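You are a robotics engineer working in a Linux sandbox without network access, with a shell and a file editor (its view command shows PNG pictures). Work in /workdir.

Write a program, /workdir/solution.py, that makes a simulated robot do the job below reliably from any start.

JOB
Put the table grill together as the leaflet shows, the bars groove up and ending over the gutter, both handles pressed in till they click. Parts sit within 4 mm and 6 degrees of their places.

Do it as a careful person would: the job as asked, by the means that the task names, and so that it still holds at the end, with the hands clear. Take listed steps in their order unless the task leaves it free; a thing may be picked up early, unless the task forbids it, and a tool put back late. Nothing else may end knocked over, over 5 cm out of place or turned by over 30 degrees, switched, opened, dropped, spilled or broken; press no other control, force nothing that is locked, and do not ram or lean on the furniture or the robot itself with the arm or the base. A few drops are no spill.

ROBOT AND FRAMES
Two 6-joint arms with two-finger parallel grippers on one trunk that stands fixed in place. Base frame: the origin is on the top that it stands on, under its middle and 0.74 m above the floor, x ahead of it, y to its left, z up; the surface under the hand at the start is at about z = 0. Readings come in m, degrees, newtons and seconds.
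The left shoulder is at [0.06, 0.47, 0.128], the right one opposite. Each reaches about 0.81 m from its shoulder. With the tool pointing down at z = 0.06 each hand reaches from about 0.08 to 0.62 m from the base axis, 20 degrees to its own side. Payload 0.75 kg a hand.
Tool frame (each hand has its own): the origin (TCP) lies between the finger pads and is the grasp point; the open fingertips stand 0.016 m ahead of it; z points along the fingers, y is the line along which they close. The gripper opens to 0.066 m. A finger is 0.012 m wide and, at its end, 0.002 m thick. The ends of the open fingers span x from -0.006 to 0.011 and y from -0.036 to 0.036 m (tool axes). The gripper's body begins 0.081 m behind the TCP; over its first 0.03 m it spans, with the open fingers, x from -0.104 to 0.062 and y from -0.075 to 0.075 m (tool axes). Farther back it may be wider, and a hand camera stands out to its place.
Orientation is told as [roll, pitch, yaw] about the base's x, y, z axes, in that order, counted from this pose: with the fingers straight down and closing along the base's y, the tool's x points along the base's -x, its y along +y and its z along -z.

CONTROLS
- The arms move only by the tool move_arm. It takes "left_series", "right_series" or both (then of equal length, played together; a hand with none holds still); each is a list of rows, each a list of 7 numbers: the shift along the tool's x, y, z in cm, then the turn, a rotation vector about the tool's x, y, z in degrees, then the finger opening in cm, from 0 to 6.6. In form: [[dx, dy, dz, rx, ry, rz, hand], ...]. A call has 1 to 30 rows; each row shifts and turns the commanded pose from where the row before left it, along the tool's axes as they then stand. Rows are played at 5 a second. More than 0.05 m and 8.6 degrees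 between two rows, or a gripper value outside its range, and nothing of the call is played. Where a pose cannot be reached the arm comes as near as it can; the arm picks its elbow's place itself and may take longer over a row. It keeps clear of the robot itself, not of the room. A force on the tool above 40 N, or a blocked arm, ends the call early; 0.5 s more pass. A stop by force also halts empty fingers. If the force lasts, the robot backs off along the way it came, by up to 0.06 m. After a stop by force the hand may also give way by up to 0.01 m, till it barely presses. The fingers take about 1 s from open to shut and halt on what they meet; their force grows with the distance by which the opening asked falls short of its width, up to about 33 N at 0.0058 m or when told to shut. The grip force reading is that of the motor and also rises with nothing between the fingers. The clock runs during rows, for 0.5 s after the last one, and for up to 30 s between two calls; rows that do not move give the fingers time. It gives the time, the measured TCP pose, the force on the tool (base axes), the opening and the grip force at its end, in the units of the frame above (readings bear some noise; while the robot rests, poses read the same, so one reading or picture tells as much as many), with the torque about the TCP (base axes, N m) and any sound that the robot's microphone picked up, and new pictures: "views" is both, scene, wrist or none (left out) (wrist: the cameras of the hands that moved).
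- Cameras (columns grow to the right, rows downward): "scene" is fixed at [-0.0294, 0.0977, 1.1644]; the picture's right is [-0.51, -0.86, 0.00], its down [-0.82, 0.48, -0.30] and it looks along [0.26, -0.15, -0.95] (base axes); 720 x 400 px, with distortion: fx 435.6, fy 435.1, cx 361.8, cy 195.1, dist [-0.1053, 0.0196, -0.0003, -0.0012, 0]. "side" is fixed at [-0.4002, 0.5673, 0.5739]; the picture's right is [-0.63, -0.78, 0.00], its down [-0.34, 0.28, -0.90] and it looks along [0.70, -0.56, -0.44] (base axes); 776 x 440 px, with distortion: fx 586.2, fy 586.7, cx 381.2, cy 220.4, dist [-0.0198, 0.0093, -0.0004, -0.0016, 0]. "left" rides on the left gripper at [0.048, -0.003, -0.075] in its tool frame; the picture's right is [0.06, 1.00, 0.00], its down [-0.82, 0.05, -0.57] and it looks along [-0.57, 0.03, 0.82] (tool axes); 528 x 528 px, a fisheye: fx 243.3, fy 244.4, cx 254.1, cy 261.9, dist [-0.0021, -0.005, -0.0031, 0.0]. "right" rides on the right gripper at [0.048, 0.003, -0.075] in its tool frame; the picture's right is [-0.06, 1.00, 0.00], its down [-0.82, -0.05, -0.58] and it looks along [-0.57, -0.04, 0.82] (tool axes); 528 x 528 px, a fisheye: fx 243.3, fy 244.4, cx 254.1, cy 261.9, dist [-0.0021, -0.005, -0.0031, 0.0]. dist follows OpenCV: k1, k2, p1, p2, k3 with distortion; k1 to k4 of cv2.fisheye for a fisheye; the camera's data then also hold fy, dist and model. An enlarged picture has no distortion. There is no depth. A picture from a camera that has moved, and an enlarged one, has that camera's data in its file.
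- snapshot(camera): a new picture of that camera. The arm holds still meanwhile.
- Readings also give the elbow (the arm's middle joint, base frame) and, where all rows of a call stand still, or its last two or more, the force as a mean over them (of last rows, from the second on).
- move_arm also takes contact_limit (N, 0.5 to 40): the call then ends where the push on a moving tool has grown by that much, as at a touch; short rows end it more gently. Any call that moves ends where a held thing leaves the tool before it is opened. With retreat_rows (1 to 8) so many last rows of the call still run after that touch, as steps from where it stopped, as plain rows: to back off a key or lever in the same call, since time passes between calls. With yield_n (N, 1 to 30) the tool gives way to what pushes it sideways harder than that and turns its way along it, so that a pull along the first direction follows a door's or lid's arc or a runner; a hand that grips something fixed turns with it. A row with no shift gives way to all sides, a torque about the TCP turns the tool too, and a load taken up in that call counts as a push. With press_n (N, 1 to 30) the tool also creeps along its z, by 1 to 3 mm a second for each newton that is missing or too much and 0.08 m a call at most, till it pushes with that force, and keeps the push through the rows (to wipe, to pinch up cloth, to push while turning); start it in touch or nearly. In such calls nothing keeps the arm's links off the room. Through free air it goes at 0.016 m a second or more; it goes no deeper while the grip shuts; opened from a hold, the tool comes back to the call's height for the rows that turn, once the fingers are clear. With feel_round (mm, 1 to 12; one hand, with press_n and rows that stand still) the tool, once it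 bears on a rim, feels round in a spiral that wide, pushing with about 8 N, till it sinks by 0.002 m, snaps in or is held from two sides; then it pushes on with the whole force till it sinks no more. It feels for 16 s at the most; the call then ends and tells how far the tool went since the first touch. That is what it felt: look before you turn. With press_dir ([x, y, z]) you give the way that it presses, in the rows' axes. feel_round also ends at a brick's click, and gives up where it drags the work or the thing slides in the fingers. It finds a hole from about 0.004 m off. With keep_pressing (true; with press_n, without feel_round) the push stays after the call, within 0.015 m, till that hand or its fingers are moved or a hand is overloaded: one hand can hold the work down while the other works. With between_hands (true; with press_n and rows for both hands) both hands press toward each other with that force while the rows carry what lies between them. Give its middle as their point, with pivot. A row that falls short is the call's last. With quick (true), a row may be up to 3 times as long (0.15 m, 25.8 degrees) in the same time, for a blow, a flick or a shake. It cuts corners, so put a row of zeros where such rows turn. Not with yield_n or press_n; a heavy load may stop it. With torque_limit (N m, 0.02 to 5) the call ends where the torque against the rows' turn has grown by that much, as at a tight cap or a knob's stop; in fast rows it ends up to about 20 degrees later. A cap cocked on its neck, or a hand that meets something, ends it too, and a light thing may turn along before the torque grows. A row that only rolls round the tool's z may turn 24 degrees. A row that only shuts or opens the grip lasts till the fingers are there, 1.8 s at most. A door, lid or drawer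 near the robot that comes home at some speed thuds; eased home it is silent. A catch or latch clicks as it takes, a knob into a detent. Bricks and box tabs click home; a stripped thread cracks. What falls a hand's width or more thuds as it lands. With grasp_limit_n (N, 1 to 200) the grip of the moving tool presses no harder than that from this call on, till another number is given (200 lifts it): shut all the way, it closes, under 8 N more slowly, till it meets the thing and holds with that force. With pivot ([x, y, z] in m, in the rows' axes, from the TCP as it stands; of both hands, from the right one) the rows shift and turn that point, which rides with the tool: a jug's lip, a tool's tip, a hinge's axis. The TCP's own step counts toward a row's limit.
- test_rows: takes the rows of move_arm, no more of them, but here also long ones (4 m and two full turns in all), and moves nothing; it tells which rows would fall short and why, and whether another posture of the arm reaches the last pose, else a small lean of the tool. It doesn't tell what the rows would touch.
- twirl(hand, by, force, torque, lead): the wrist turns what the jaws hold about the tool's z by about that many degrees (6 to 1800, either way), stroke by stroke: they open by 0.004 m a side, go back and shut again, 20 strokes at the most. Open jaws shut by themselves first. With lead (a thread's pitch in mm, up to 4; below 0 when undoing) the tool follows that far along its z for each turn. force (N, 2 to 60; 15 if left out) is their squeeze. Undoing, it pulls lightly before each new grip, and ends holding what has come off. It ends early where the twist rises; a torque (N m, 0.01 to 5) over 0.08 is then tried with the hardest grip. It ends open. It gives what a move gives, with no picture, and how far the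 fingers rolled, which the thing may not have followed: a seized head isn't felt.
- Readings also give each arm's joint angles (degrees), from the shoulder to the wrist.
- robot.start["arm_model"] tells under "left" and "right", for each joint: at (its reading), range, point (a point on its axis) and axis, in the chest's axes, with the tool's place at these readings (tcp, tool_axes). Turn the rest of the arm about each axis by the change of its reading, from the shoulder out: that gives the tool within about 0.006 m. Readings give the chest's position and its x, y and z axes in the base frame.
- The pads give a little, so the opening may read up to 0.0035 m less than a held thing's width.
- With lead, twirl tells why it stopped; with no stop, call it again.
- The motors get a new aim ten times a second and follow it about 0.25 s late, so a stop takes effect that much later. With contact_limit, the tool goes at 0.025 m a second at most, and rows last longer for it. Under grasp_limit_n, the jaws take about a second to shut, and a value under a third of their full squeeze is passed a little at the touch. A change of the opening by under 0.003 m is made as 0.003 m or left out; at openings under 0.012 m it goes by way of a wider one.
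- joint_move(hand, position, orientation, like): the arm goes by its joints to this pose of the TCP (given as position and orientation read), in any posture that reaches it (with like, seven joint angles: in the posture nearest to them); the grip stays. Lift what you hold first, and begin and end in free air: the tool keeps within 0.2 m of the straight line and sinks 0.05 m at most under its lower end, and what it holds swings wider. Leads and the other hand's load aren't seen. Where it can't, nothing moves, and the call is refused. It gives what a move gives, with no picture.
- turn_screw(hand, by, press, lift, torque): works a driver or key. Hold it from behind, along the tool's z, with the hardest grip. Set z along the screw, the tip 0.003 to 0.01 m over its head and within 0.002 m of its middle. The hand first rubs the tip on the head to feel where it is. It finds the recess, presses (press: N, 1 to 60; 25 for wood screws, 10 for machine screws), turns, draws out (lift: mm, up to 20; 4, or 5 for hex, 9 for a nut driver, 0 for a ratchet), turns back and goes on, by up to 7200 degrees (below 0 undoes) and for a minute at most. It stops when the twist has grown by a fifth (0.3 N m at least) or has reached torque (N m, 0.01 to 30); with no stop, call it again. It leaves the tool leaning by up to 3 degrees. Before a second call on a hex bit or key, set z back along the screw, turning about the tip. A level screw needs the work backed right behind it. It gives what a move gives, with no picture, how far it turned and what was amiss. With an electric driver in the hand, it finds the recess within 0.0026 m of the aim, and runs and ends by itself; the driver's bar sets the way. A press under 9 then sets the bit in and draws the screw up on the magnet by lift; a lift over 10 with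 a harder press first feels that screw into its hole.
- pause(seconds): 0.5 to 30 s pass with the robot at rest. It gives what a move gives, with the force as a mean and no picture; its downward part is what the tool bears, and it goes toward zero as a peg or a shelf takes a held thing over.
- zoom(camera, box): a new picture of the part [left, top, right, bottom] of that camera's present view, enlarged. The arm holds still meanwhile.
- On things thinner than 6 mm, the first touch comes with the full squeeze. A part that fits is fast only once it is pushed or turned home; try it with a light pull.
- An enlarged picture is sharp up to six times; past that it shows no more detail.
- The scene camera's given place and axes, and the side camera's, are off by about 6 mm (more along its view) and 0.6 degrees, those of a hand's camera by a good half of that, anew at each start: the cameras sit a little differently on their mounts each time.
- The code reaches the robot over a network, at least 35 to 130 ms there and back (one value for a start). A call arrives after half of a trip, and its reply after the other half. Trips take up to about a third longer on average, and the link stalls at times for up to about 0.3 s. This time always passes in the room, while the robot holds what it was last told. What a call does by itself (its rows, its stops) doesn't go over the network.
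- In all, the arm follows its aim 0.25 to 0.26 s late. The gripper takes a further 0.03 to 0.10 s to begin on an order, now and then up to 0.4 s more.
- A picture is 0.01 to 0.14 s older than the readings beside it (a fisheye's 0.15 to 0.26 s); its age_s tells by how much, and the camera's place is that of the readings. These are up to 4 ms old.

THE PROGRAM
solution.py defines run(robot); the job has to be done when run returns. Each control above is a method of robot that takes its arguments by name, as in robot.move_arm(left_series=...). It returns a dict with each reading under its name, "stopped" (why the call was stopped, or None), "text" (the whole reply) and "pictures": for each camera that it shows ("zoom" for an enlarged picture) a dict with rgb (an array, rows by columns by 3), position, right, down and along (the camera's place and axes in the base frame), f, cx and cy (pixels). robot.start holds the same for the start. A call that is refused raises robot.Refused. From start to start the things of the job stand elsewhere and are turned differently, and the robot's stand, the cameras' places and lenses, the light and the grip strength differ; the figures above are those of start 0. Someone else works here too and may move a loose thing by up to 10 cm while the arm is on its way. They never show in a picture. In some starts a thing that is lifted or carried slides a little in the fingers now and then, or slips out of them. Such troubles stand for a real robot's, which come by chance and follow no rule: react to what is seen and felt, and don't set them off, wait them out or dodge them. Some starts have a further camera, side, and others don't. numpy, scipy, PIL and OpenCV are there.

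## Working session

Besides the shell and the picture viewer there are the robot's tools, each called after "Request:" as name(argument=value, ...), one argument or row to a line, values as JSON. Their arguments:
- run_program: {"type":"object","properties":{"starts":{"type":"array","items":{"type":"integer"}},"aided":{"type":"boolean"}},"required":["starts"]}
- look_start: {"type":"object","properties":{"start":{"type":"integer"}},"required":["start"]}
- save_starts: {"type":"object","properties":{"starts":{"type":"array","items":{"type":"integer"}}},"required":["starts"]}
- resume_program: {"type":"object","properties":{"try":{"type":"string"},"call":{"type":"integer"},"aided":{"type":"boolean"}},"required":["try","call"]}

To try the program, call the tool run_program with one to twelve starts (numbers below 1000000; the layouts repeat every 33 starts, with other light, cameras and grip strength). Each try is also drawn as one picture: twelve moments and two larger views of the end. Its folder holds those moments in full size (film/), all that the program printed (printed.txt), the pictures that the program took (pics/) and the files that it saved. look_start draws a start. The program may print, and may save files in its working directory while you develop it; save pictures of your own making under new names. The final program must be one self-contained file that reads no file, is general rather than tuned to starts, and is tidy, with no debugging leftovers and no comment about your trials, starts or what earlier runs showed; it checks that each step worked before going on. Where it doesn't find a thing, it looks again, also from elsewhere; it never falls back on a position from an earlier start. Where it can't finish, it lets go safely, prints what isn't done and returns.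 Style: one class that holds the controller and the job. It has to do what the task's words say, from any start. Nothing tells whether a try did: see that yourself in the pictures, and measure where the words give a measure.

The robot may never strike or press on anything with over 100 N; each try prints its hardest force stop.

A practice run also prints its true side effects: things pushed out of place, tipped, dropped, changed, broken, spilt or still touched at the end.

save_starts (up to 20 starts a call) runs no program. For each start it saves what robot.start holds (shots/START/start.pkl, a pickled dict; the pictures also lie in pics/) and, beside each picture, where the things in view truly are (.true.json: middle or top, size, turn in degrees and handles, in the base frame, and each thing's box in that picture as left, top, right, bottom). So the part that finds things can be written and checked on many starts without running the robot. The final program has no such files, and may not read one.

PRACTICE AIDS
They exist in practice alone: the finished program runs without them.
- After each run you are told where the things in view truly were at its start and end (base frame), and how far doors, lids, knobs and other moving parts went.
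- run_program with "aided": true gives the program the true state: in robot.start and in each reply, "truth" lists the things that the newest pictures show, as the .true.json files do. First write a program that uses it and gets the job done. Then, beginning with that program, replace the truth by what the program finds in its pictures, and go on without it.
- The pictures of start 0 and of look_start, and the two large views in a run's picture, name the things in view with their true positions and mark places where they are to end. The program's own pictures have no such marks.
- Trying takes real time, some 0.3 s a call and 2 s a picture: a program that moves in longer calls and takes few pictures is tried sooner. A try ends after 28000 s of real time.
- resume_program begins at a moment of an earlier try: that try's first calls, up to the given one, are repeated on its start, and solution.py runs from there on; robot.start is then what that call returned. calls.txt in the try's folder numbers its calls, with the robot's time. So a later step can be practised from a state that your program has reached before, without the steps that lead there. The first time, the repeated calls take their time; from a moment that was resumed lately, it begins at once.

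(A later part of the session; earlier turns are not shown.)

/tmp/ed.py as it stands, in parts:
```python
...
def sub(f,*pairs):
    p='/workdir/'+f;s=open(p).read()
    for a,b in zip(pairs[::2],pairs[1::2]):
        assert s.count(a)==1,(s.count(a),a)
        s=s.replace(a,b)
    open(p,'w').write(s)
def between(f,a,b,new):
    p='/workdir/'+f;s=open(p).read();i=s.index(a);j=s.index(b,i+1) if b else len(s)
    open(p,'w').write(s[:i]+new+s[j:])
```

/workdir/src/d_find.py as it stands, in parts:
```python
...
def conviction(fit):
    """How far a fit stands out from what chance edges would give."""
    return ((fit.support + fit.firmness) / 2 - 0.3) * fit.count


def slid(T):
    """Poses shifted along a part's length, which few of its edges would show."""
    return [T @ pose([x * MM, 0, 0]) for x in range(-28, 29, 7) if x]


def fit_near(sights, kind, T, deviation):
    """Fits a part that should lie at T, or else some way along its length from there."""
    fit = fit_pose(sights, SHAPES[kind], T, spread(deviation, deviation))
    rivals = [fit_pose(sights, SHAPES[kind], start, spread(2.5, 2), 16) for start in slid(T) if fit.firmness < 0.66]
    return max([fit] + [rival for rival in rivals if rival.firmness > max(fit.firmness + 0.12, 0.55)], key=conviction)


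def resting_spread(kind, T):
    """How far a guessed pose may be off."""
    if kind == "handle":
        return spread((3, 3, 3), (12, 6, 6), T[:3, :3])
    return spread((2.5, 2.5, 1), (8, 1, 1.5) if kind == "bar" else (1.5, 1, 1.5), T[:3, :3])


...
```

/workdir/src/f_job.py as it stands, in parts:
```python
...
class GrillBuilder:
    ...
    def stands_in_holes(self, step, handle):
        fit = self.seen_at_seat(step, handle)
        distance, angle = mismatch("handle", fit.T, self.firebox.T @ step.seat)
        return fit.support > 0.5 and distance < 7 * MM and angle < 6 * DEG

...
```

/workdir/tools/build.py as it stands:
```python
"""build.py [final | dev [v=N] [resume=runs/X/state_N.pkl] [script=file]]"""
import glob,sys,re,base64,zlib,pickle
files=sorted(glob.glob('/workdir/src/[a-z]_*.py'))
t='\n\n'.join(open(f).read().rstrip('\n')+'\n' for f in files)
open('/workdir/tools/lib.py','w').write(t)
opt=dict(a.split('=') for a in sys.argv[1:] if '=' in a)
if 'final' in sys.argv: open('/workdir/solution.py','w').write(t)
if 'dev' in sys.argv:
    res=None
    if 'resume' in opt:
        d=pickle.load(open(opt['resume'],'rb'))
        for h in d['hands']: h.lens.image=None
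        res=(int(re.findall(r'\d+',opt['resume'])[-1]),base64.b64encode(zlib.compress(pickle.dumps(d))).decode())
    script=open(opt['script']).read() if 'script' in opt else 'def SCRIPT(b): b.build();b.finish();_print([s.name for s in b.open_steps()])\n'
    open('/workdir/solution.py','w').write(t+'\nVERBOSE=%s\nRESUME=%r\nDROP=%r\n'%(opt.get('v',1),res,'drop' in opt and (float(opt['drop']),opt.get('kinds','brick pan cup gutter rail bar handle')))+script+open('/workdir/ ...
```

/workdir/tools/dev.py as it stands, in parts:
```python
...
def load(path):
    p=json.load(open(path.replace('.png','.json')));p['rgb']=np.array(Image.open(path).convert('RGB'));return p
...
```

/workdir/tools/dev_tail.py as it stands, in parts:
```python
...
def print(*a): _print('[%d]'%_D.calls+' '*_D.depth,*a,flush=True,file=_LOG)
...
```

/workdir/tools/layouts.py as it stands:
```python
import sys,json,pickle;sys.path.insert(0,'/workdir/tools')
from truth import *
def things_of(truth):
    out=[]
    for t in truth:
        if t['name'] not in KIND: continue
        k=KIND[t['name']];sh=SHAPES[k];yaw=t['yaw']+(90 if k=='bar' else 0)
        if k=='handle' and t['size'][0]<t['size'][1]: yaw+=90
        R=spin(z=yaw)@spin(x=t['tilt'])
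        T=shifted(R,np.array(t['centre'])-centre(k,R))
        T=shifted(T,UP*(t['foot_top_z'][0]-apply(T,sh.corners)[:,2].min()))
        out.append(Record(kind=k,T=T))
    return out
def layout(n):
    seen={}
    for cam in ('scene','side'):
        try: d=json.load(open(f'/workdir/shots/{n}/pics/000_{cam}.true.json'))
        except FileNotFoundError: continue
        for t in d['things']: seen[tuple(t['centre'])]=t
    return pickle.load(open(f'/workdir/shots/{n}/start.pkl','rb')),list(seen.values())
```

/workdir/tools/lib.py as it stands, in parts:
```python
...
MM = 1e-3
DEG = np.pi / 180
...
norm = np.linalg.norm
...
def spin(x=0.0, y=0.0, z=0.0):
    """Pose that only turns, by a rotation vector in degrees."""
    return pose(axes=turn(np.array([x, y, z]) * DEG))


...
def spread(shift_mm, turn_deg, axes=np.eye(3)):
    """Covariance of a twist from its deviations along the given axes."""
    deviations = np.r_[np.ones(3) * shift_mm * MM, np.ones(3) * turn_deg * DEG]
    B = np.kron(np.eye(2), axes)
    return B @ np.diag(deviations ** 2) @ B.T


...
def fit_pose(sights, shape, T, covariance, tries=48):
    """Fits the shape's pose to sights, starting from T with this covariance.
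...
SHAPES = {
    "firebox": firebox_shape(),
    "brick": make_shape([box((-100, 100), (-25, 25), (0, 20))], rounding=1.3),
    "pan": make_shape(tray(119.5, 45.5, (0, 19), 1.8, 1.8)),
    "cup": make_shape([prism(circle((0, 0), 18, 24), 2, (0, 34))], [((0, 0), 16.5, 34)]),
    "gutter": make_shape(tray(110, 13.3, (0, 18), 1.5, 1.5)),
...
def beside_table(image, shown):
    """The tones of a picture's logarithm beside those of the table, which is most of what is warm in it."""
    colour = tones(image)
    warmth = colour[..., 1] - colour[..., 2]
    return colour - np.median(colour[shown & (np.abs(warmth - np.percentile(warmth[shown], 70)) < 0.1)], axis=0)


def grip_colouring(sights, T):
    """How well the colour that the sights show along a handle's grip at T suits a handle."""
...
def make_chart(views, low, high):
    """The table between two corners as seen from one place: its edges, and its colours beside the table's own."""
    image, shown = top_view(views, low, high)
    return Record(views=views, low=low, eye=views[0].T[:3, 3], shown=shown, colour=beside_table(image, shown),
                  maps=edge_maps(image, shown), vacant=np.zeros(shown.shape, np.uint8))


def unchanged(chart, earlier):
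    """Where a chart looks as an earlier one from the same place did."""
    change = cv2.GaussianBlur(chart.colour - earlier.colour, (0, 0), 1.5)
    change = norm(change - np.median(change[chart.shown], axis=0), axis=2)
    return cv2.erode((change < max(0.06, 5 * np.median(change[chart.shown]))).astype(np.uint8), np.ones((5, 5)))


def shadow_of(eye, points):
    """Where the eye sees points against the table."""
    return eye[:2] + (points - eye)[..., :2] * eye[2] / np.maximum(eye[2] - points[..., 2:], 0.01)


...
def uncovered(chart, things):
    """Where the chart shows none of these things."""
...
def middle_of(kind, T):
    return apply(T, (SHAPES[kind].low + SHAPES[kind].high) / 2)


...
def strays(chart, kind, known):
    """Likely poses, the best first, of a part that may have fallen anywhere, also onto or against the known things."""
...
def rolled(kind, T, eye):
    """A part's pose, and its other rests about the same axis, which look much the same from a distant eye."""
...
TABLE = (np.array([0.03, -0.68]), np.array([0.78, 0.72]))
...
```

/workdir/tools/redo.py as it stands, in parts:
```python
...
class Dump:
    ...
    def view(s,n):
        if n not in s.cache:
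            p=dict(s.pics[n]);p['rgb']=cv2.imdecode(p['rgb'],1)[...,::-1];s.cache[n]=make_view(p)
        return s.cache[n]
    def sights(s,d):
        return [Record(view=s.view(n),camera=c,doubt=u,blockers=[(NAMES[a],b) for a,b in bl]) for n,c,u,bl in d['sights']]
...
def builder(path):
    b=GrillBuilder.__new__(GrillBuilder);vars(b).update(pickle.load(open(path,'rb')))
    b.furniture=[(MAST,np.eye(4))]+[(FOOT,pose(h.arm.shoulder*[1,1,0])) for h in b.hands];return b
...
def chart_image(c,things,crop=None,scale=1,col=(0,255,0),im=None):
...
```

```bash
cd /workdir && cat > /tmp/e10.py <<'E'
import sys;sys.path.insert(0,'/workdir/tools')
from ed import *
between('src/d_find.py','def fit_near(','def resting_spread','''def fit_near(sights, kind, T, deviation):
    """Fits a part that should lie at T, but may have slid along its length, or, if it is a handle, have rolled."""
    shape = SHAPES[kind]
    fit = fit_pose(sights, shape, T, spread(deviation, deviation))
    rivals = [fit_pose(sights, shape, start, spread(2.5, 2), 16) for start in slid(T) if fit.firmness < 0.66]
    rivals = [rival for rival in rivals if rival.firmness > max(fit.firmness + 0.12, 0.55)]
    for roll in (-30, -15, 15, 30) if kind == "handle" else ():
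        rival = fit_pose(sights, shape, fit.T @ spin(x=roll), spread(2.5, (7, 2, 2), T[:3, :3]), 16)
        rivals += [rival] * int(conviction(rival) > 1.2 * abs(conviction(fit)))
    return max([fit] + rivals, key=conviction)


''')
sub('src/f_job.py','return fit.support > 0.5 and distance < 7 * MM and angle < 6 * DEG','return fit.support > 0.55 and distance < 4.5 * MM and angle < 6 * DEG')
E
python3 /tmp/e10.py && python3 tools/build.py && grep -n "strays\|take_stock" runs/039_start37/dev.txt | cut -c1-260 | tail -22; ls runs/039_start37 | grep state | tr '\n' ' '
```

```text
214:[917] take_stock  bar:0.74! bar:0.76! bar:0.38 n=20 saved t=1558 real 2118
230:[964] take_stock 
232:[984]   strays 3s [('1.58', array([357. ,  97.9,  79. ])), ('1.48', array([349.9,  86.2, 103.8])), ('1.45', array([ 88.6, -46.2,   5.1])), ('1.45', array([341. , 440.1,  25.9]))] truth [(array([ 85., -47.,   7.]), 41)]
239:[1020] take_stock  bar:0.38 bar:1.45! n=20 saved t=1766 real 2367
257:[1069] take_stock 
259:[1097] take_stock  bar:0.38 bar:1.45! n=20 saved t=1947 real 2545
315:[1283] take_stock 
317:[1313] take_stock  han:0.45! han:0.64! bar:0.38 n=21 saved t=2360 real 3025
322:[1326] take_stock 
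324:[1353] take_stock  han:0.42! bar:0.38 n=20 saved t=2457 real 3139
331:[1368] take_stock 
333:[1395] take_stock  han:0.44! bar:0.38 n=20 saved t=2544 real 3225
352:[1466] take_stock 
354:[1493] take_stock  han:0.44! han:0.44! bar:0.38 n=21 saved t=2745 real 3458
373:[1553] take_stock 
375:[1581] take_stock  han:0.44! han:0.44! han:0.44! bar:0.38 n=22 saved t=2938 real 3645
380:[1591] take_stock 
382:[1617] take_stock  han:0.44! han:0.44! bar:0.38 n=21 saved t=3023 real 3736
389:[1633] take_stock 
391:[1661] take_stock  han:0.46! han:0.44 han:0.44! bar:0.38 n=22 saved t=3128 real 3850
396:[1671] take_stock 
398:[1697] take_stock  han:0.46! han:0.44! bar:0.38 n=21 saved t=3209 real 3936
state_0051.pkl state_0086.pkl state_0122.pkl state_0174.pkl state_0210.pkl state_0251.pkl state_0297.pkl state_0342.pkl state_0388.pkl state_0427.pkl state_0463.pkl state_0497.pkl state_0533.pkl state_0917.pkl state_0950.pkl state_1020.pkl state_1097.pkl state_1145.pkl state_1212.pkl state_1313.pkl state_1353.pkl state_1395.pkl state_1493.pkl state_1581.pkl state_1617.pkl state_1661.pkl state_1697.pkl state_1781.pkl 
```

```bash
cd /workdir && cat > /tmp/st9.py <<'E'
import sys,glob;sys.path.insert(0,'/workdir/tools')
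from redo import *
run='039_start37';D=Dump(run);C=pickle.load(open(f'runs/{run}/charts.pkl','rb'))
print([c['call'] for c in C])
c=[c for c in C if c['call']>1283][0];b=builder(f'runs/{run}/state_1313.pkl')
def views(c,Ts=None):
    V=[]
    for k,(n,T) in enumerate(c['views']):
        v=Record(**vars(D.view(n)));v.T=T if Ts is None else Ts[k][1];V.append(v)
    return V
ch=make_chart(views(c),*TABLE);first=make_chart(views(C[0],c['views']),*TABLE)
known=[t for t in b.things if not(t.kind=='handle' and t.score<.55)]
ch.vacant=unchanged(ch,first)*uncovered(ch,b.things)
print([(t['centre'],t['tilt']) for t in c['truth'] if 'wooden grill handle'==t['name']],[middle_of('handle',t.T)*1000 for t in known if t.kind=='handle'])
R=strays(ch,'handle',known)
for f in R[:6]: print('%.2f'%f.score,middle_of('handle',f.T)*1000,f.T[:3,2].round(2),f.count)
p=[t['centre'] for t in c['truth'] if 'wooden grill handle'==t['name'] and t['centre'][2]>.05][0]
im=chart_image(ch,R[:2],crop=(shadow_of(ch.eye,np.array(p)),.11),scale=3);cv2.imwrite('/tmp/st9a.jpg',im[...,::-1])
E
OMP_NUM_THREADS=1 python3 /tmp/st9.py
```

```text
[15, 167, 905, 984, 1089, 1305, 1345, 1388, 1486, 1574, 1610, 1653, 1690]
[([0.352, 0.138, 0.089], 169), ([0.548, 0.131, 0.007], 85)] [array([550.7, 128.7,   7. ]), array([352.5, 163.8, 104.2])]
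1.14 [503.5  99.7  44.3] [-0.1  0.   1. ] 53.74717576397621
0.90 [510.3  94.6  42.1] [-0.1  0.3  0.9] 59.62232888783875
0.82 [ 91.7 528.9  33. ] [-0.  0.  1.] 60.06903541190664
0.73 [160.9 583.   44.4] [-0.1  0.4  0.9] 70.24833661412534
0.68 [117.3 643.   41.5] [-0.  -0.1  1. ] 59.285125344468575
0.60 [179.2 565.6  44.6] [-0.   0.1  1. ] 60.33663278546282
```

View /tmp/st9a.jpg

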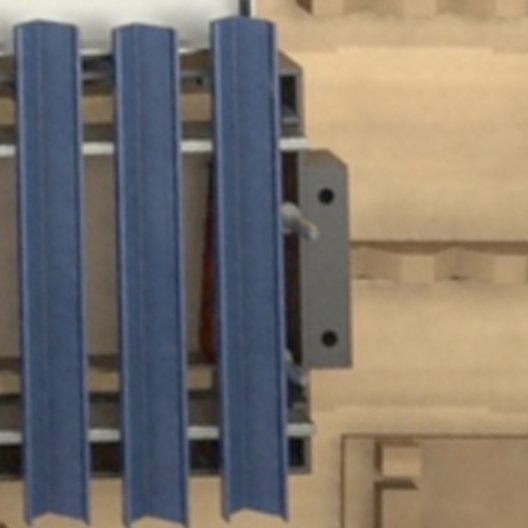

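```bash
cd /workdir && (OMP_NUM_THREADS=1 timeout 500 python3 tools/mock.py 2 4 | tail -12 | cut -c1-200) ; cat > /tmp/gc1.py <<'E'
import sys,glob;sys.path.insert(0,'/workdir/tools')
from redo import *
KIND='wooden grill handle'
for run in ['039_start37','039_start45','034_start16','034_start19','039_start48']:
    D=Dump(run);by={};R=[];P=[]
    for d in D.fits:
        if d['who']=='refit' and d['kind']=='handle': by.setdefault(d['call'],[]).append(d)
    for call,ds in by.items():
        d=max(ds,key=lambda d:(d['support']-.3)*d['count']);S=D.sights(d)
        for (n,*_),s in zip(d['sights'],S):
            s.wide=s.view if s.view.fisheye else D.view(n-1);s.colour=beside_table(np.log(s.wide.image),s.wide.image.max(-1)>24)
        c=min(norm(np.array(t['centre'])-middle_of('handle',d['out'])) for t in d['truth'] if t['name']==KIND)
        (R if c<.008 else P).append(round(float(grip_colouring(S,d['out'])),2))
    print(run,'real',R,'phantom',sorted(P)[-5:])
E
OMP_NUM_THREADS=1 python3 /tmp/gc1.py
```

```text
2: 23s calls 452 rows 4131 | gutter r>10; rail l>10; h1 l>10; h2 l>10
4: 23s calls 416 rows 3642 | b6 l>16; h2 l>10
039_start37 real [0.63, 0.31, 0.85] phantom [0.02, 0.02, 0.03, 0.03, 0.04]
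039_start45 real [0.27, 0.53, 0.33, 0.32] phantom [0.05, 0.05, 0.06, 0.06, 0.06]
034_start16 real [0.61, 0.35] phantom [0.0, 0.01, 0.05, 0.4]
034_start19 real [0.53, 0.39] phantom []
039_start48 real [0.74, 0.9] phantom []
```

```bash
cd /workdir && python3 tools/build.py dev v=2 && rm -rf src_040 && cp -r src src_040
```

```text
(no output)
```

Request:
run_program(
  starts=[66,67,68,69,70,72,76,77,80,82,83,85],
  aided=true,
)

```text
start 66: the program ran to its end; ended at 774 s after 358 calls; force stops 0; side effects: none; picture: runs/040_start66/film.png
truly, at the start (base frame, m): grill firebox middle [0.232, -0.052, 0.051], turned 10.0 degrees; fire brick middle [0.289, -0.236, 0.01], turned -3.0 degrees; fire brick middle [0.167, -0.317, 0.01], turned 0.0 degrees; ember pan middle [0.338, -0.515, 0.01], turned -50.0 degrees; grease cup middle [0.438, -0.044, 0.017], turned 95.0 degrees; grease gutter middle [0.557, -0.311, 0.009], turned -108.0 degrees; notched rail middle [0.46, 0.25, 0.02], turned -90.0 degrees; notched rail middle [0.546, 0.283, 0.015], turned -74.0 degrees; grooved grill bar middle [0.438, 0.437, 0.009], turned -89.0 degrees; grooved grill bar middle [0.315, 0.307, 0.019], turned -90.0 degrees; grooved grill bar middle [0.315, 0.269, 0.019], turned -90.0 degrees; grooved grill bar middle [0.315, 0.231, 0.019], turned -90.0 degrees; grooved grill bar middle [0.315, 0.193, 0.019], turned -90.0 degrees; grooved grill bar middle [0.315, 0.155, 0.019], turned -90.0 degrees; wooden grill handle middle [0.522, 0.06, 0.007], turned 81.0 degrees; wooden grill handle middle [0.584, -0.125, 0.011], turned -119.0 degrees
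truly, at the end (base frame, m): grill firebox middle [0.196, -0.109, 0.051], turned 10.0 degrees; fire brick middle [0.289, -0.236, 0.01], turned -3.0 degrees; fire brick middle [0.187, -0.053, 0.042], turned -170.0 degrees; ember pan middle [0.338, -0.515, 0.01], turned -50.0 degrees; grease cup middle [0.438, -0.044, 0.017], turned 95.0 degrees; grease gutter middle [0.557, -0.311, 0.009], turned -108.0 degrees; notched rail middle [0.46, 0.25, 0.02], turned -90.0 degrees; notched rail middle [0.546, 0.283, 0.015], turned -74.0 degrees; grooved grill bar middle [0.438, 0.437, 0.009], turned -89.0 degrees; grooved grill bar middle [0.315, 0.307, 0.019], turned -90.0 degrees; grooved grill bar middle [0.315, 0.269, 0.019], turned -90.0 degrees; grooved grill bar middle [0.315, 0.231, 0.019], turned -90.0 degrees; grooved grill bar middle [0.315, 0.193, 0.019], turned -90.0 degrees; grooved grill bar middle [0.315, 0.155, 0.019], turned -90.0 degrees; wooden grill handle middle [0.522, 0.06, 0.007], turned 81.0 degrees; wooden grill handle middle [0.584, -0.125, 0.011], turned -119.0 degrees
['brick 2', 'ember pan', 'grease cup', 'gutter', 'upper rail', 'lower rail', 'bar 1', 'bar 2', 'bar 3', 'bar 4', 'bar 5', 'bar 6', 'handle 1', 'handle 2']

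start 67: the program ran to its end; ended at 1582 s after 799 calls; force stops 0; side effects: none; picture: runs/040_start67/film.png
truly, at the start (base frame, m): grill firebox middle [0.311, 0.049, 0.051], turned 178.0 degrees; fire brick middle [0.188, -0.161, 0.01], turned -10.0 degrees; fire brick middle [0.416, -0.264, 0.01], turned -91.0 degrees; ember pan middle [0.256, -0.384, 0.01], turned 78.0 degrees; grease cup middle [0.592, -0.317, 0.017], turned -88.0 degrees; grease gutter middle [0.516, -0.212, 0.009], turned -89.0 degrees; notched rail middle [0.442, 0.314, 0.015], turned -90.0 degrees; notched rail middle [0.51, 0.3, 0.02], turned -90.0 degrees; grooved grill bar middle [0.315, 0.395, 0.019], turned -90.0 degrees; grooved grill bar middle [0.315, 0.357, 0.019], turned -90.0 degrees; grooved grill bar middle [0.315, 0.319, 0.019], turned -90.0 degrees; grooved grill bar middle [0.615, 0.361, 0.009], turned 16.0 degrees; grooved grill bar middle [0.315, 0.243, 0.019], turned -90.0 degrees; grooved grill bar middle [0.315, 0.205, 0.019], turned -90.0 degrees; wooden grill handle middle [0.525, 0.043, 0.04], turned -90.0 degrees; wooden grill handle middle [0.536, 0.103, 0.007], turned -154.0 degrees
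truly, at the end (base frame, m): grill firebox middle [0.311, 0.048, 0.051], turned 178.0 degrees; fire brick middle [0.31, 0.061, 0.042], turned 178.0 degrees; fire brick middle [0.31, -0.009, 0.042], turned 178.0 degrees; ember pan middle [0.309, 0.027, 0.062], turned -2.0 degrees; grease cup middle [0.218, 0.132, 0.039], turned 136.0 degrees; grease gutter middle [0.312, 0.124, 0.075], turned 178.0 degrees; notched rail middle [0.311, 0.08, 0.093], turned -2.0 degrees; notched rail middle [0.308, -0.029, 0.098], turned -2.0 degrees; grooved grill bar middle [0.367, 0.031, 0.108], turned -2.0 degrees; grooved grill bar middle [0.329, 0.032, 0.108], turned 178.0 degrees; grooved grill bar middle [0.291, 0.032, 0.108], turned 178.0 degrees; grooved grill bar middle [0.405, 0.029, 0.108], turned -2.0 degrees; grooved grill bar middle [0.253, 0.034, 0.108], turned 178.0 degrees; grooved grill bar middle [0.215, 0.036, 0.108], turned -2.0 degrees; wooden grill handle middle [0.444, 0.022, 0.104], turned -2.0 degrees; wooden grill handle middle [0.176, 0.03, 0.104], turned -2.0 degrees
[]

start 68: the program ran to its end; ended at 1715 s after 874 calls; force stops 0; side effects: none; picture: runs/040_start68/film.png
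truly, at the start (base frame, m): grill firebox middle [0.267, 0.077, 0.051], turned -178.0 degrees; fire brick middle [0.383, -0.112, 0.01], turned 2.0 degrees; fire brick middle [0.307, -0.185, 0.01], turned 2.0 degrees; ember pan middle [0.179, -0.295, 0.01], turned -178.0 degrees; grease cup middle [0.48, 0.019, 0.017], turned -44.0 degrees; grease gutter middle [0.48, -0.297, 0.009], turned -176.0 degrees; notched rail middle [0.426, 0.392, 0.002], turned -90.0 degrees; notched rail middle [0.51, 0.4, 0.02], turned -90.0 degrees; grooved grill bar middle [0.259, 0.59, 0.009], turned -163.0 degrees; grooved grill bar middle [0.315, 0.457, 0.019], turned -90.0 degrees; grooved grill bar middle [0.315, 0.419, 0.019], turned -90.0 degrees; grooved grill bar middle [0.571, 0.363, 0.009], turned 15.0 degrees; grooved grill bar middle [0.315, 0.343, 0.019], turned -90.0 degrees; grooved grill bar middle [0.315, 0.305, 0.019], turned -90.0 degrees; wooden grill handle middle [0.525, 0.231, 0.007], turned 91.0 degrees; wooden grill handle middle [0.555, 0.021, 0.007], turned 177.0 degrees
truly, at the end (base frame, m): grill firebox middle [0.267, 0.079, 0.051], turned -178.0 degrees; fire brick middle [0.27, 0.022, 0.042], turned 2.0 degrees; fire brick middle [0.266, 0.092, 0.042], turned -178.0 degrees; ember pan middle [0.267, 0.058, 0.062], turned 2.0 degrees; grease cup middle [0.17, 0.158, 0.039], turned 2.0 degrees; grease gutter middle [0.266, 0.156, 0.075], turned -179.0 degrees; notched rail middle [0.267, 0.112, 0.093], turned -178.0 degrees; notched rail middle [0.27, 0.002, 0.098], turned 2.0 degrees; grooved grill bar middle [0.173, 0.061, 0.108], turned -178.0 degrees; grooved grill bar middle [0.249, 0.064, 0.108], turned -178.0 degrees; grooved grill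 bar middle [0.211, 0.062, 0.108], turned 2.0 degrees; grooved grill bar middle [0.363, 0.067, 0.108], turned -178.0 degrees; grooved grill bar middle [0.287, 0.065, 0.108], turned 2.0 degrees; grooved grill bar middle [0.325, 0.065, 0.108], turned 2.0 degrees; wooden grill handle middle [0.134, 0.053, 0.104], turned 2.0 degrees; wooden grill handle middle [0.402, 0.061, 0.104], turned 2.0 degrees
[]

start 69: the program ran to its end; ended at 1659 s after 866 calls; force stops 0; side effects: none; picture: runs/040_start69/film.png
truly, at the start (base frame, m): grill firebox middle [0.2, 0.061, 0.051], turned -97.0 degrees; fire brick middle [0.299, -0.15, 0.01], turned 1.0 degrees; fire brick middle [0.317, -0.253, 0.01], turned 9.0 degrees; ember pan middle [0.313, -0.42, 0.01], turned 20.0 degrees; grease cup middle [0.589, -0.034, 0.017], turned 95.0 degrees; grease gutter middle [0.495, -0.168, 0.009], turned -108.0 degrees; notched rail middle [0.438, 0.342, 0.015], turned -89.0 degrees; notched rail middle [0.51, 0.35, 0.02], turned -90.0 degrees; grooved grill bar middle [0.315, 0.445, 0.019], turned -90.0 degrees; grooved grill bar middle [0.326, 0.569, 0.009], turned -89.0 degrees; grooved grill bar middle [0.315, 0.369, 0.019], turned -90.0 degrees; grooved grill bar middle [0.315, 0.331, 0.019], turned -90.0 degrees; grooved grill bar middle [0.315, 0.293, 0.019], turned -90.0 degrees; grooved grill bar middle [0.315, 0.255, 0.019], turned -90.0 degrees; wooden grill handle middle [0.384, 0.135, 0.007], turned -170.0 degrees; wooden grill handle middle [0.568, 0.202, 0.007], turned 167.0 degrees
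truly, at the end (base frame, m): grill firebox middle [0.201, 0.061, 0.051], turned -96.0 degrees; fire brick middle [0.257, 0.054, 0.042], turned -96.0 degrees; fire brick middle [0.188, 0.064, 0.042], turned 84.0 degrees; ember pan middle [0.222, 0.059, 0.062], turned 84.0 degrees; grease cup middle [0.108, -0.024, 0.039], turned 95.0 degrees; grease gutter middle [0.125, 0.07, 0.075], turned -96.0 degrees; notched rail middle [0.169, 0.065, 0.093], turned 84.0 degrees; notched rail middle [0.277, 0.053, 0.098], turned 84.0 degrees; grooved grill bar middle [0.226, 0.154, 0.108], turned -96.0 degrees; grooved grill bar middle [0.222, 0.116, 0.108], turned 84.0 degrees; grooved grill bar middle [0.214, 0.04, 0.108], turned 84.0 degrees; grooved grill bar middle [0.209, 0.003, 0.108], turned 84.0 degrees; grooved grill bar middle [0.205, -0.035, 0.108], turned -96.0 degrees; grooved grill bar middle [0.219, 0.078, 0.108], turned 84.0 degrees; wooden grill handle middle [0.208, -0.074, 0.104], turned -97.0 degrees; wooden grill handle middle [0.238, 0.192, 0.104], turned 84.0 degrees
[]

start 70: the program did not end by itself; ended at 408 s after 205 calls; force stops 0; side effects: none; picture: runs/040_start70/film.png
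truly, at the start (base frame, m): grill firebox middle [0.33, 0.029, 0.051], turned -88.0 degrees; fire brick middle [0.34, -0.19, 0.01], turned 3.0 degrees; fire brick middle [0.337, -0.284, 0.01], turned -12.0 degrees; ember pan middle [0.358, -0.478, 0.01], turned 69.0 degrees; grease cup middle [0.58, -0.268, 0.017], turned 99.0 degrees; grease gutter middle [0.5, -0.196, 0.009], turned 92.0 degrees; notched rail middle [0.46, 0.3, 0.02], turned -90.0 degrees; notched rail middle [0.549, 0.313, 0.015], turned -99.0 degrees; grooved grill bar middle [0.347, 0.448, 0.007], turned -48.0 degrees; grooved grill bar middle [0.315, 0.357, 0.019], turned -90.0 degrees; grooved grill bar middle [0.315, 0.319, 0.019], turned -90.0 degrees; grooved grill bar middle [0.315, 0.281, 0.019], turned -90.0 degrees; grooved grill bar middle [0.315, 0.243, 0.019], turned -90.0 degrees; grooved grill bar middle [0.315, 0.205, 0.019], turned -90.0 degrees; wooden grill handle middle [0.525, 0.043, 0.04], turned -90.0 degrees; wooden grill handle middle [0.548, 0.131, 0.007], turned 19.0 degrees
truly, at the end (base frame, m): grill firebox middle [0.33, 0.029, 0.051], turned -88.0 degrees; fire brick middle [0.387, 0.03, 0.042], turned 92.0 degrees; fire brick middle [0.318, 0.03, 0.042], turned 92.0 degrees; ember pan middle [0.353, 0.03, 0.062], turned -88.0 degrees; grease cup middle [0.58, -0.268, 0.017], turned 99.0 degrees; grease gutter middle [0.5, -0.196, 0.009], turned 92.0 degrees; notched rail middle [0.46, 0.3, 0.02], turned -90.0 degrees; notched rail middle [0.549, 0.313, 0.015], turned -99.0 degrees; grooved grill bar middle [0.347, 0.448, 0.007], turned -48.0 degrees; grooved grill bar middle [0.315, 0.357, 0.019], turned -90.0 degrees; grooved grill bar middle [0.315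, 0.319, 0.019], turned -90.0 degrees; grooved grill bar middle [0.315, 0.281, 0.019], turned -90.0 degrees; grooved grill bar middle [0.315, 0.243, 0.019], turned -90.0 degrees; grooved grill bar middle [0.315, 0.205, 0.019], turned -90.0 degrees; wooden grill handle middle [0.525, 0.043, 0.04], turned -90.0 degrees; wooden grill handle middle [0.548, 0.131, 0.007], turned 19.0 degrees

start 72: the program ran to its end; ended at 1522 s after 779 calls; force stops 0; side effects: none; picture: runs/040_start72/film.png
truly, at the start (base frame, m): grill firebox middle [0.349, 0.102, 0.051], turned -85.0 degrees; fire brick middle [0.32, -0.1, 0.01], turned 0.0 degrees; fire brick middle [0.371, -0.179, 0.01], turned 0.0 degrees; ember pan middle [0.281, -0.335, 0.01], turned -1.0 degrees; grease cup middle [0.609, -0.169, 0.017], turned -54.0 degrees; grease gutter middle [0.543, -0.139, 0.009], turned -87.0 degrees; notched rail middle [0.46, 0.4, 0.02], turned -90.0 degrees; notched rail middle [0.564, 0.385, 0.015], turned -83.0 degrees; grooved grill bar middle [0.315, 0.495, 0.019], turned -90.0 degrees; grooved grill bar middle [0.315, 0.457, 0.019], turned -90.0 degrees; grooved grill bar middle [0.315, 0.419, 0.019], turned -90.0 degrees; grooved grill bar middle [0.315, 0.381, 0.019], turned -90.0 degrees; grooved grill bar middle [0.315, 0.343, 0.019], turned -90.0 degrees; grooved grill bar middle [0.315, 0.305, 0.019], turned -90.0 degrees; wooden grill handle middle [0.526, 0.011, 0.007], turned -13.0 degrees; wooden grill handle middle [0.525, 0.21, 0.007], turned -86.0 degrees
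truly, at the end (base frame, m): grill firebox middle [0.348, 0.102, 0.051], turned -85.0 degrees; fire brick middle [0.405, 0.108, 0.042], turned 95.0 degrees; fire brick middle [0.336, 0.1, 0.042], turned -85.0 degrees; ember pan middle [0.37, 0.102, 0.062], turned -85.0 degrees; grease cup middle [0.275, -0.002, 0.039], turned -17.0 degrees; grease gutter middle [0.272, 0.098, 0.075], turned -85.0 degrees; notched rail middle [0.316, 0.098, 0.093], turned 95.0 degrees; notched rail middle [0.426, 0.108, 0.098], turned 95.0 degrees; grooved grill bar middle [0.358, 0.159, 0.108], turned -85.0 degrees; grooved grill bar middle [0.355, 0.197, 0.108], turned -85.0 degrees; grooved grill bar middle [0.367, 0.045, 0.108], turned 95.0 degrees; grooved grill bar middle [0.364, 0.083, 0.108], turned 95.0 degrees; grooved grill bar middle [0.362, 0.121, 0.108], turned 95.0 degrees; grooved grill bar middle [0.371, 0.008, 0.108], turned -85.0 degrees; wooden grill handle middle [0.382, -0.03, 0.104], turned -85.0 degrees; wooden grill handle middle [0.359, 0.237, 0.104], turned 95.0 degrees
[]

start 76: the program ran to its end; ended at 1525 s after 791 calls; force stops 1, the hardest at 48 N; side effects: none; picture: runs/040_start76/film.png
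truly, at the start (base frame, m): grill firebox middle [0.237, 0.066, 0.051], turned 1.0 degrees; fire brick middle [0.327, -0.096, 0.01], turned -6.0 degrees; fire brick middle [0.325, -0.174, 0.01], turned 2.0 degrees; ember pan middle [0.432, -0.35, 0.01], turned -87.0 degrees; grease cup middle [0.603, -0.167, 0.017], turned 30.0 degrees; grease gutter middle [0.536, -0.163, 0.009], turned -94.0 degrees; notched rail middle [0.46, 0.4, 0.02], turned -90.0 degrees; notched rail middle [0.51, 0.4, 0.02], turned -90.0 degrees; grooved grill bar middle [0.315, 0.495, 0.019], turned -90.0 degrees; grooved grill bar middle [0.315, 0.457, 0.019], turned -90.0 degrees; grooved grill bar middle [0.315, 0.419, 0.019], turned -90.0 degrees; grooved grill bar middle [0.576, 0.401, 0.009], turned -177.0 degrees; grooved grill bar middle [0.315, 0.343, 0.019], turned -90.0 degrees; grooved grill bar middle [0.315, 0.305, 0.019], turned -90.0 degrees; wooden grill handle middle [0.532, 0.215, 0.007], turned -89.0 degrees; wooden grill handle middle [0.576, 0.012, 0.007], turned -179.0 degrees
truly, at the end (base frame, m): grill firebox middle [0.237, 0.066, 0.051], turned 1.0 degrees; fire brick middle [0.237, 0.053, 0.042], turned -179.0 degrees; fire brick middle [0.237, 0.123, 0.042], turned 1.0 degrees; ember pan middle [0.237, 0.087, 0.062], turned -179.0 degrees; grease cup middle [0.334, -0.014, 0.039], turned 153.0 degrees; grease gutter middle [0.239, -0.011, 0.075], turned 2.0 degrees; notched rail middle [0.237, 0.033, 0.093], turned -179.0 degrees; notched rail middle [0.234, 0.143, 0.098], turned -179.0 degrees; grooved grill bar middle [0.331, 0.081, 0.108], turned 1.0 degrees; grooved grill bar middle [0.255, 0.08, 0.108], turned -179.0 degrees; grooved grill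 bar middle [0.293, 0.081, 0.108], turned -179.0 degrees; grooved grill bar middle [0.141, 0.077, 0.108], turned 1.0 degrees; grooved grill bar middle [0.217, 0.08, 0.108], turned -179.0 degrees; grooved grill bar middle [0.179, 0.079, 0.108], turned -179.0 degrees; wooden grill handle middle [0.103, 0.085, 0.104], turned -179.0 degrees; wooden grill handle middle [0.37, 0.091, 0.104], turned 2.0 degrees
[]

start 77: the program ran to its end; ended at 1448 s after 760 calls; force stops 0; side effects: none; picture: runs/040_start77/film.png
truly, at the start (base frame, m): grill firebox middle [0.344, -0.038, 0.051], turned -92.0 degrees; fire brick middle [0.292, -0.243, 0.01], turned 0.0 degrees; fire brick middle [0.235, -0.328, 0.01], turned -5.0 degrees; ember pan middle [0.323, -0.489, 0.01], turned -143.0 degrees; grease cup middle [0.498, -0.244, 0.017], turned -169.0 degrees; grease gutter middle [0.636, -0.309, 0.009], turned -176.0 degrees; notched rail middle [0.46, 0.25, 0.02], turned -90.0 degrees; notched rail middle [0.541, 0.257, 0.015], turned -95.0 degrees; grooved grill bar middle [0.315, 0.345, 0.019], turned -90.0 degrees; grooved grill bar middle [0.331, 0.437, 0.009], turned 72.0 degrees; grooved grill bar middle [0.315, 0.269, 0.019], turned -90.0 degrees; grooved grill bar middle [0.315, 0.231, 0.019], turned -90.0 degrees; grooved grill bar middle [0.315, 0.193, 0.019], turned -90.0 degrees; grooved grill bar middle [0.315, 0.155, 0.019], turned -90.0 degrees; wooden grill handle middle [0.53, 0.07, 0.007], turned -94.0 degrees; wooden grill handle middle [0.51, -0.164, 0.007], turned -103.0 degrees
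truly, at the end (base frame, m): grill firebox middle [0.344, -0.038, 0.051], turned -92.0 degrees; fire brick middle [0.401, -0.041, 0.042], turned 88.0 degrees; fire brick middle [0.331, -0.036, 0.042], turned -92.0 degrees; ember pan middle [0.366, -0.038, 0.062], turned 87.0 degrees; grease cup middle [0.258, -0.13, 0.039], turned 174.0 degrees; grease gutter middle [0.267, -0.035, 0.075], turned -92.0 degrees; notched rail middle [0.311, -0.036, 0.093], turned -92.0 degrees; notched rail middle [0.421, -0.041, 0.098], turned -92.0 degrees; grooved grill bar middle [0.363, 0.057, 0.108], turned -92.0 degrees; grooved grill bar middle [0.359, -0.095, 0.108], turned 88.0 degrees; grooved grill bar middle [0.357, -0.057, 0.108], turned 88.0 degrees; grooved grill bar middle [0.354, -0.133, 0.108], turned 88.0 degrees; grooved grill bar middle [0.359, 0.019, 0.108], turned -92.0 degrees; grooved grill bar middle [0.357, -0.019, 0.108], turned 88.0 degrees; wooden grill handle middle [0.371, 0.095, 0.104], turned 88.0 degrees; wooden grill handle middle [0.361, -0.172, 0.104], turned -93.0 degrees
[]

start 80: the program ran to its end; ended at 1409 s after 748 calls; force stops 0; side effects: none; picture: runs/040_start80/film.png
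truly, at the start (base frame, m): grill firebox middle [0.354, 0.006, 0.051], turned -85.0 degrees; fire brick middle [0.229, -0.21, 0.01], turned -1.0 degrees; fire brick middle [0.332, -0.297, 0.01], turned 1.0 degrees; ember pan middle [0.369, -0.415, 0.01], turned 10.0 degrees; grease cup middle [0.434, -0.207, 0.017], turned -1.0 degrees; grease gutter middle [0.524, -0.217, 0.009], turned -89.0 degrees; notched rail middle [0.46, 0.3, 0.02], turned -90.0 degrees; notched rail middle [0.51, 0.3, 0.02], turned -90.0 degrees; grooved grill bar middle [0.315, 0.395, 0.019], turned -90.0 degrees; grooved grill bar middle [0.315, 0.357, 0.019], turned -90.0 degrees; grooved grill bar middle [0.315, 0.319, 0.019], turned -90.0 degrees; grooved grill bar middle [0.288, 0.483, 0.009], turned -86.0 degrees; grooved grill bar middle [0.315, 0.243, 0.019], turned -90.0 degrees; grooved grill bar middle [0.315, 0.205, 0.019], turned -90.0 degrees; wooden grill handle middle [0.57, 0.238, 0.007], turned 82.0 degrees; wooden grill handle middle [0.525, -0.023, 0.04], turned -90.0 degrees
truly, at the end (base frame, m): grill firebox middle [0.354, 0.006, 0.051], turned -85.0 degrees; fire brick middle [0.411, 0.009, 0.042], turned -85.0 degrees; fire brick middle [0.342, 0.003, 0.042], turned -85.0 degrees; ember pan middle [0.376, 0.008, 0.062], turned -85.0 degrees; grease cup middle [0.28, -0.096, 0.039], turned -131.0 degrees; grease gutter middle [0.277, -0.001, 0.075], turned 95.0 degrees; notched rail middle [0.431, 0.013, 0.098], turned -85.0 degrees; notched rail middle [0.322, 0.004, 0.093], turned 95.0 degrees; grooved grill bar middle [0.364, 0.064, 0.108], turned -85.0 degrees; grooved grill bar middle [0.376, -0.087, 0.108], turned 95.0 degrees; grooved grill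 bar middle [0.374, -0.049, 0.108], turned -85.0 degrees; grooved grill bar middle [0.361, 0.102, 0.108], turned -85.0 degrees; grooved grill bar middle [0.367, 0.026, 0.108], turned -85.0 degrees; grooved grill bar middle [0.371, -0.011, 0.108], turned 95.0 degrees; wooden grill handle middle [0.388, -0.126, 0.104], turned 95.0 degrees; wooden grill handle middle [0.365, 0.141, 0.104], turned -85.0 degrees
[]

start 82: the program ran to its end; ended at 1480 s after 773 calls; force stops 0; side effects: none; picture: runs/040_start82/film.png
truly, at the start (base frame, m): grill firebox middle [0.347, -0.005, 0.051], turned -97.0 degrees; fire brick middle [0.32, -0.2, 0.01], turned 0.0 degrees; fire brick middle [0.211, -0.281, 0.01], turned -5.0 degrees; ember pan middle [0.319, -0.436, 0.01], turned -174.0 degrees; grease cup middle [0.588, -0.397, 0.017], turned -55.0 degrees; grease gutter middle [0.585, -0.296, 0.009], turned -179.0 degrees; notched rail middle [0.46, 0.3, 0.02], turned -90.0 degrees; notched rail middle [0.51, 0.3, 0.02], turned -90.0 degrees; grooved grill bar middle [0.246, 0.5, 0.009], turned -10.0 degrees; grooved grill bar middle [0.315, 0.357, 0.019], turned -90.0 degrees; grooved grill bar middle [0.315, 0.319, 0.019], turned -90.0 degrees; grooved grill bar middle [0.315, 0.281, 0.019], turned -90.0 degrees; grooved grill bar middle [0.315, 0.243, 0.019], turned -90.0 degrees; grooved grill bar middle [0.629, 0.366, 0.009], turned -157.0 degrees; wooden grill handle middle [0.561, -0.223, 0.007], turned -5.0 degrees; wooden grill handle middle [0.466, -0.107, 0.007], turned -124.0 degrees
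truly, at the end (base frame, m): grill firebox middle [0.347, -0.005, 0.051], turned -97.0 degrees; fire brick middle [0.404, -0.013, 0.042], turned 83.0 degrees; fire brick middle [0.335, -0.002, 0.042], turned 83.0 degrees; ember pan middle [0.37, -0.008, 0.062], turned -97.0 degrees; grease cup middle [0.254, -0.089, 0.039], turned -15.0 degrees; grease gutter middle [0.271, 0.004, 0.075], turned -97.0 degrees; notched rail middle [0.424, -0.014, 0.098], turned -97.0 degrees; notched rail middle [0.315, 0.0, 0.093], turned 83.0 degrees; grooved grill bar middle [0.35, -0.101, 0.108], turned 83.0 degrees; grooved grill bar middle [0.356, -0.063, 0.108], turned 83.0 degrees; grooved grill bar middle [0.361, -0.025, 0.108], turned 83.0 degrees; grooved grill bar middle [0.364, 0.013, 0.108], turned -97.0 degrees; grooved grill bar middle [0.368, 0.05, 0.108], turned 83.0 degrees; grooved grill bar middle [0.375, 0.088, 0.108], turned 83.0 degrees; wooden grill handle middle [0.386, 0.125, 0.104], turned -97.0 degrees; wooden grill handle middle [0.353, -0.14, 0.104], turned 82.0 degrees
[]

start 83: the program ran to its end; ended at 1800 s after 961 calls; force stops 0; side effects: none; picture: runs/040_start83/film.png
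truly, at the start (base frame, m): grill firebox middle [0.287, 0.062, 0.051], turned -90.0 degrees; fire brick middle [0.205, -0.152, 0.01], turned 0.0 degrees; fire brick middle [0.31, -0.256, 0.01], turned 2.0 degrees; ember pan middle [0.371, -0.393, 0.01], turned 169.0 degrees; grease cup middle [0.595, -0.195, 0.017], turned -104.0 degrees; grease gutter middle [0.471, -0.177, 0.009], turned -96.0 degrees; notched rail middle [0.41, 0.35, 0.02], turned -90.0 degrees; notched rail middle [0.484, 0.343, 0.015], turned -93.0 degrees; grooved grill bar middle [0.265, 0.445, 0.019], turned -90.0 degrees; grooved grill bar middle [0.265, 0.407, 0.019], turned -90.0 degrees; grooved grill bar middle [0.312, 0.539, 0.009], turned -102.0 degrees; grooved grill bar middle [0.265, 0.331, 0.019], turned -90.0 degrees; grooved grill bar middle [0.265, 0.293, 0.019], turned -90.0 degrees; grooved grill bar middle [0.265, 0.255, 0.019], turned -90.0 degrees; wooden grill handle middle [0.378, -0.152, 0.007], turned -112.0 degrees; wooden grill handle middle [0.433, 0.024, 0.025], turned -166.0 degrees
truly, at the end (base frame, m): grill firebox middle [0.287, 0.062, 0.051], turned -90.0 degrees; fire brick middle [0.344, 0.062, 0.042], turned 90.0 degrees; fire brick middle [0.274, 0.063, 0.042], turned -90.0 degrees; ember pan middle [0.309, 0.063, 0.062], turned -90.0 degrees; grease cup middle [0.206, -0.034, 0.039], turned -28.0 degrees; grease gutter middle [0.211, 0.062, 0.075], turned 90.0 degrees; notched rail middle [0.364, 0.062, 0.098], turned 90.0 degrees; notched rail middle [0.255, 0.062, 0.093], turned 90.0 degrees; grooved grill bar middle [0.303, 0.005, 0.108], turned 90.0 degrees; grooved grill bar middle [0.301, 0.043, 0.108], turned -90.0 degrees; grooved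 grill bar middle [0.302, 0.157, 0.108], turned 90.0 degrees; grooved grill bar middle [0.301, 0.081, 0.108], turned -90.0 degrees; grooved grill bar middle [0.302, 0.119, 0.108], turned -90.0 degrees; grooved grill bar middle [0.303, -0.033, 0.108], turned 90.0 degrees; wooden grill handle middle [0.31, -0.072, 0.104], turned -90.0 degrees; wooden grill handle middle [0.309, 0.196, 0.104], turned 90.0 degrees
[]

start 85: the program ran to its end; ended at 2176 s after 1075 calls; force stops 0; side effects: none; picture: runs/040_start85/film.png
truly, at the start (base frame, m): grill firebox middle [0.327, 0.116, 0.051], turned 88.0 degrees; fire brick middle [0.316, -0.082, 0.01], turned 0.0 degrees; fire brick middle [0.316, -0.221, 0.01], turned 12.0 degrees; ember pan middle [0.389, -0.399, 0.01], turned -152.0 degrees; grease cup middle [0.56, -0.023, 0.017], turned -88.0 degrees; grease gutter middle [0.493, -0.115, 0.009], turned -100.0 degrees; notched rail middle [0.46, 0.4, 0.02], turned -90.0 degrees; notched rail middle [0.51, 0.4, 0.02], turned -90.0 degrees; grooved grill bar middle [0.315, 0.495, 0.019], turned -90.0 degrees; grooved grill bar middle [0.315, 0.457, 0.019], turned -90.0 degrees; grooved grill bar middle [0.215, 0.586, 0.009], turned 105.0 degrees; grooved grill bar middle [0.315, 0.381, 0.019], turned -90.0 degrees; grooved grill bar middle [0.315, 0.343, 0.019], turned -90.0 degrees; grooved grill bar middle [0.594, 0.43, 0.009], turned -21.0 degrees; wooden grill handle middle [0.596, -0.178, 0.007], turned -126.0 degrees; wooden grill handle middle [0.6, 0.153, 0.016], turned 180.0 degrees
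truly, at the end (base frame, m): grill firebox middle [0.327, 0.116, 0.051], turned 88.0 degrees; fire brick middle [0.27, 0.117, 0.042], turned 88.0 degrees; fire brick middle [0.34, 0.115, 0.042], turned -92.0 degrees; ember pan middle [0.306, 0.118, 0.062], turned -92.0 degrees; grease cup middle [0.413, 0.209, 0.039], turned 166.0 degrees; grease gutter middle [0.403, 0.114, 0.075], turned -92.0 degrees; notched rail middle [0.36, 0.115, 0.093], turned -92.0 degrees; notched rail middle [0.25, 0.118, 0.098], turned -92.0 degrees; grooved grill bar middle [0.311, 0.097, 0.108], turned -91.0 degrees; grooved grill bar middle [0.313, 0.135, 0.108], turned -91.0 degrees; grooved grill bar middle [0.312, 0.059, 0.108], turned -91.0 degrees; grooved grill bar middle [0.318, 0.211, 0.108], turned 89.0 degrees; grooved grill bar middle [0.316, 0.173, 0.108], turned -91.0 degrees; grooved grill bar middle [0.307, 0.021, 0.108], turned 89.0 degrees; wooden grill handle middle [0.3, -0.017, 0.104], turned -92.0 degrees; wooden grill handle middle [0.31, 0.251, 0.104], turned 88.0 degrees
[]
```

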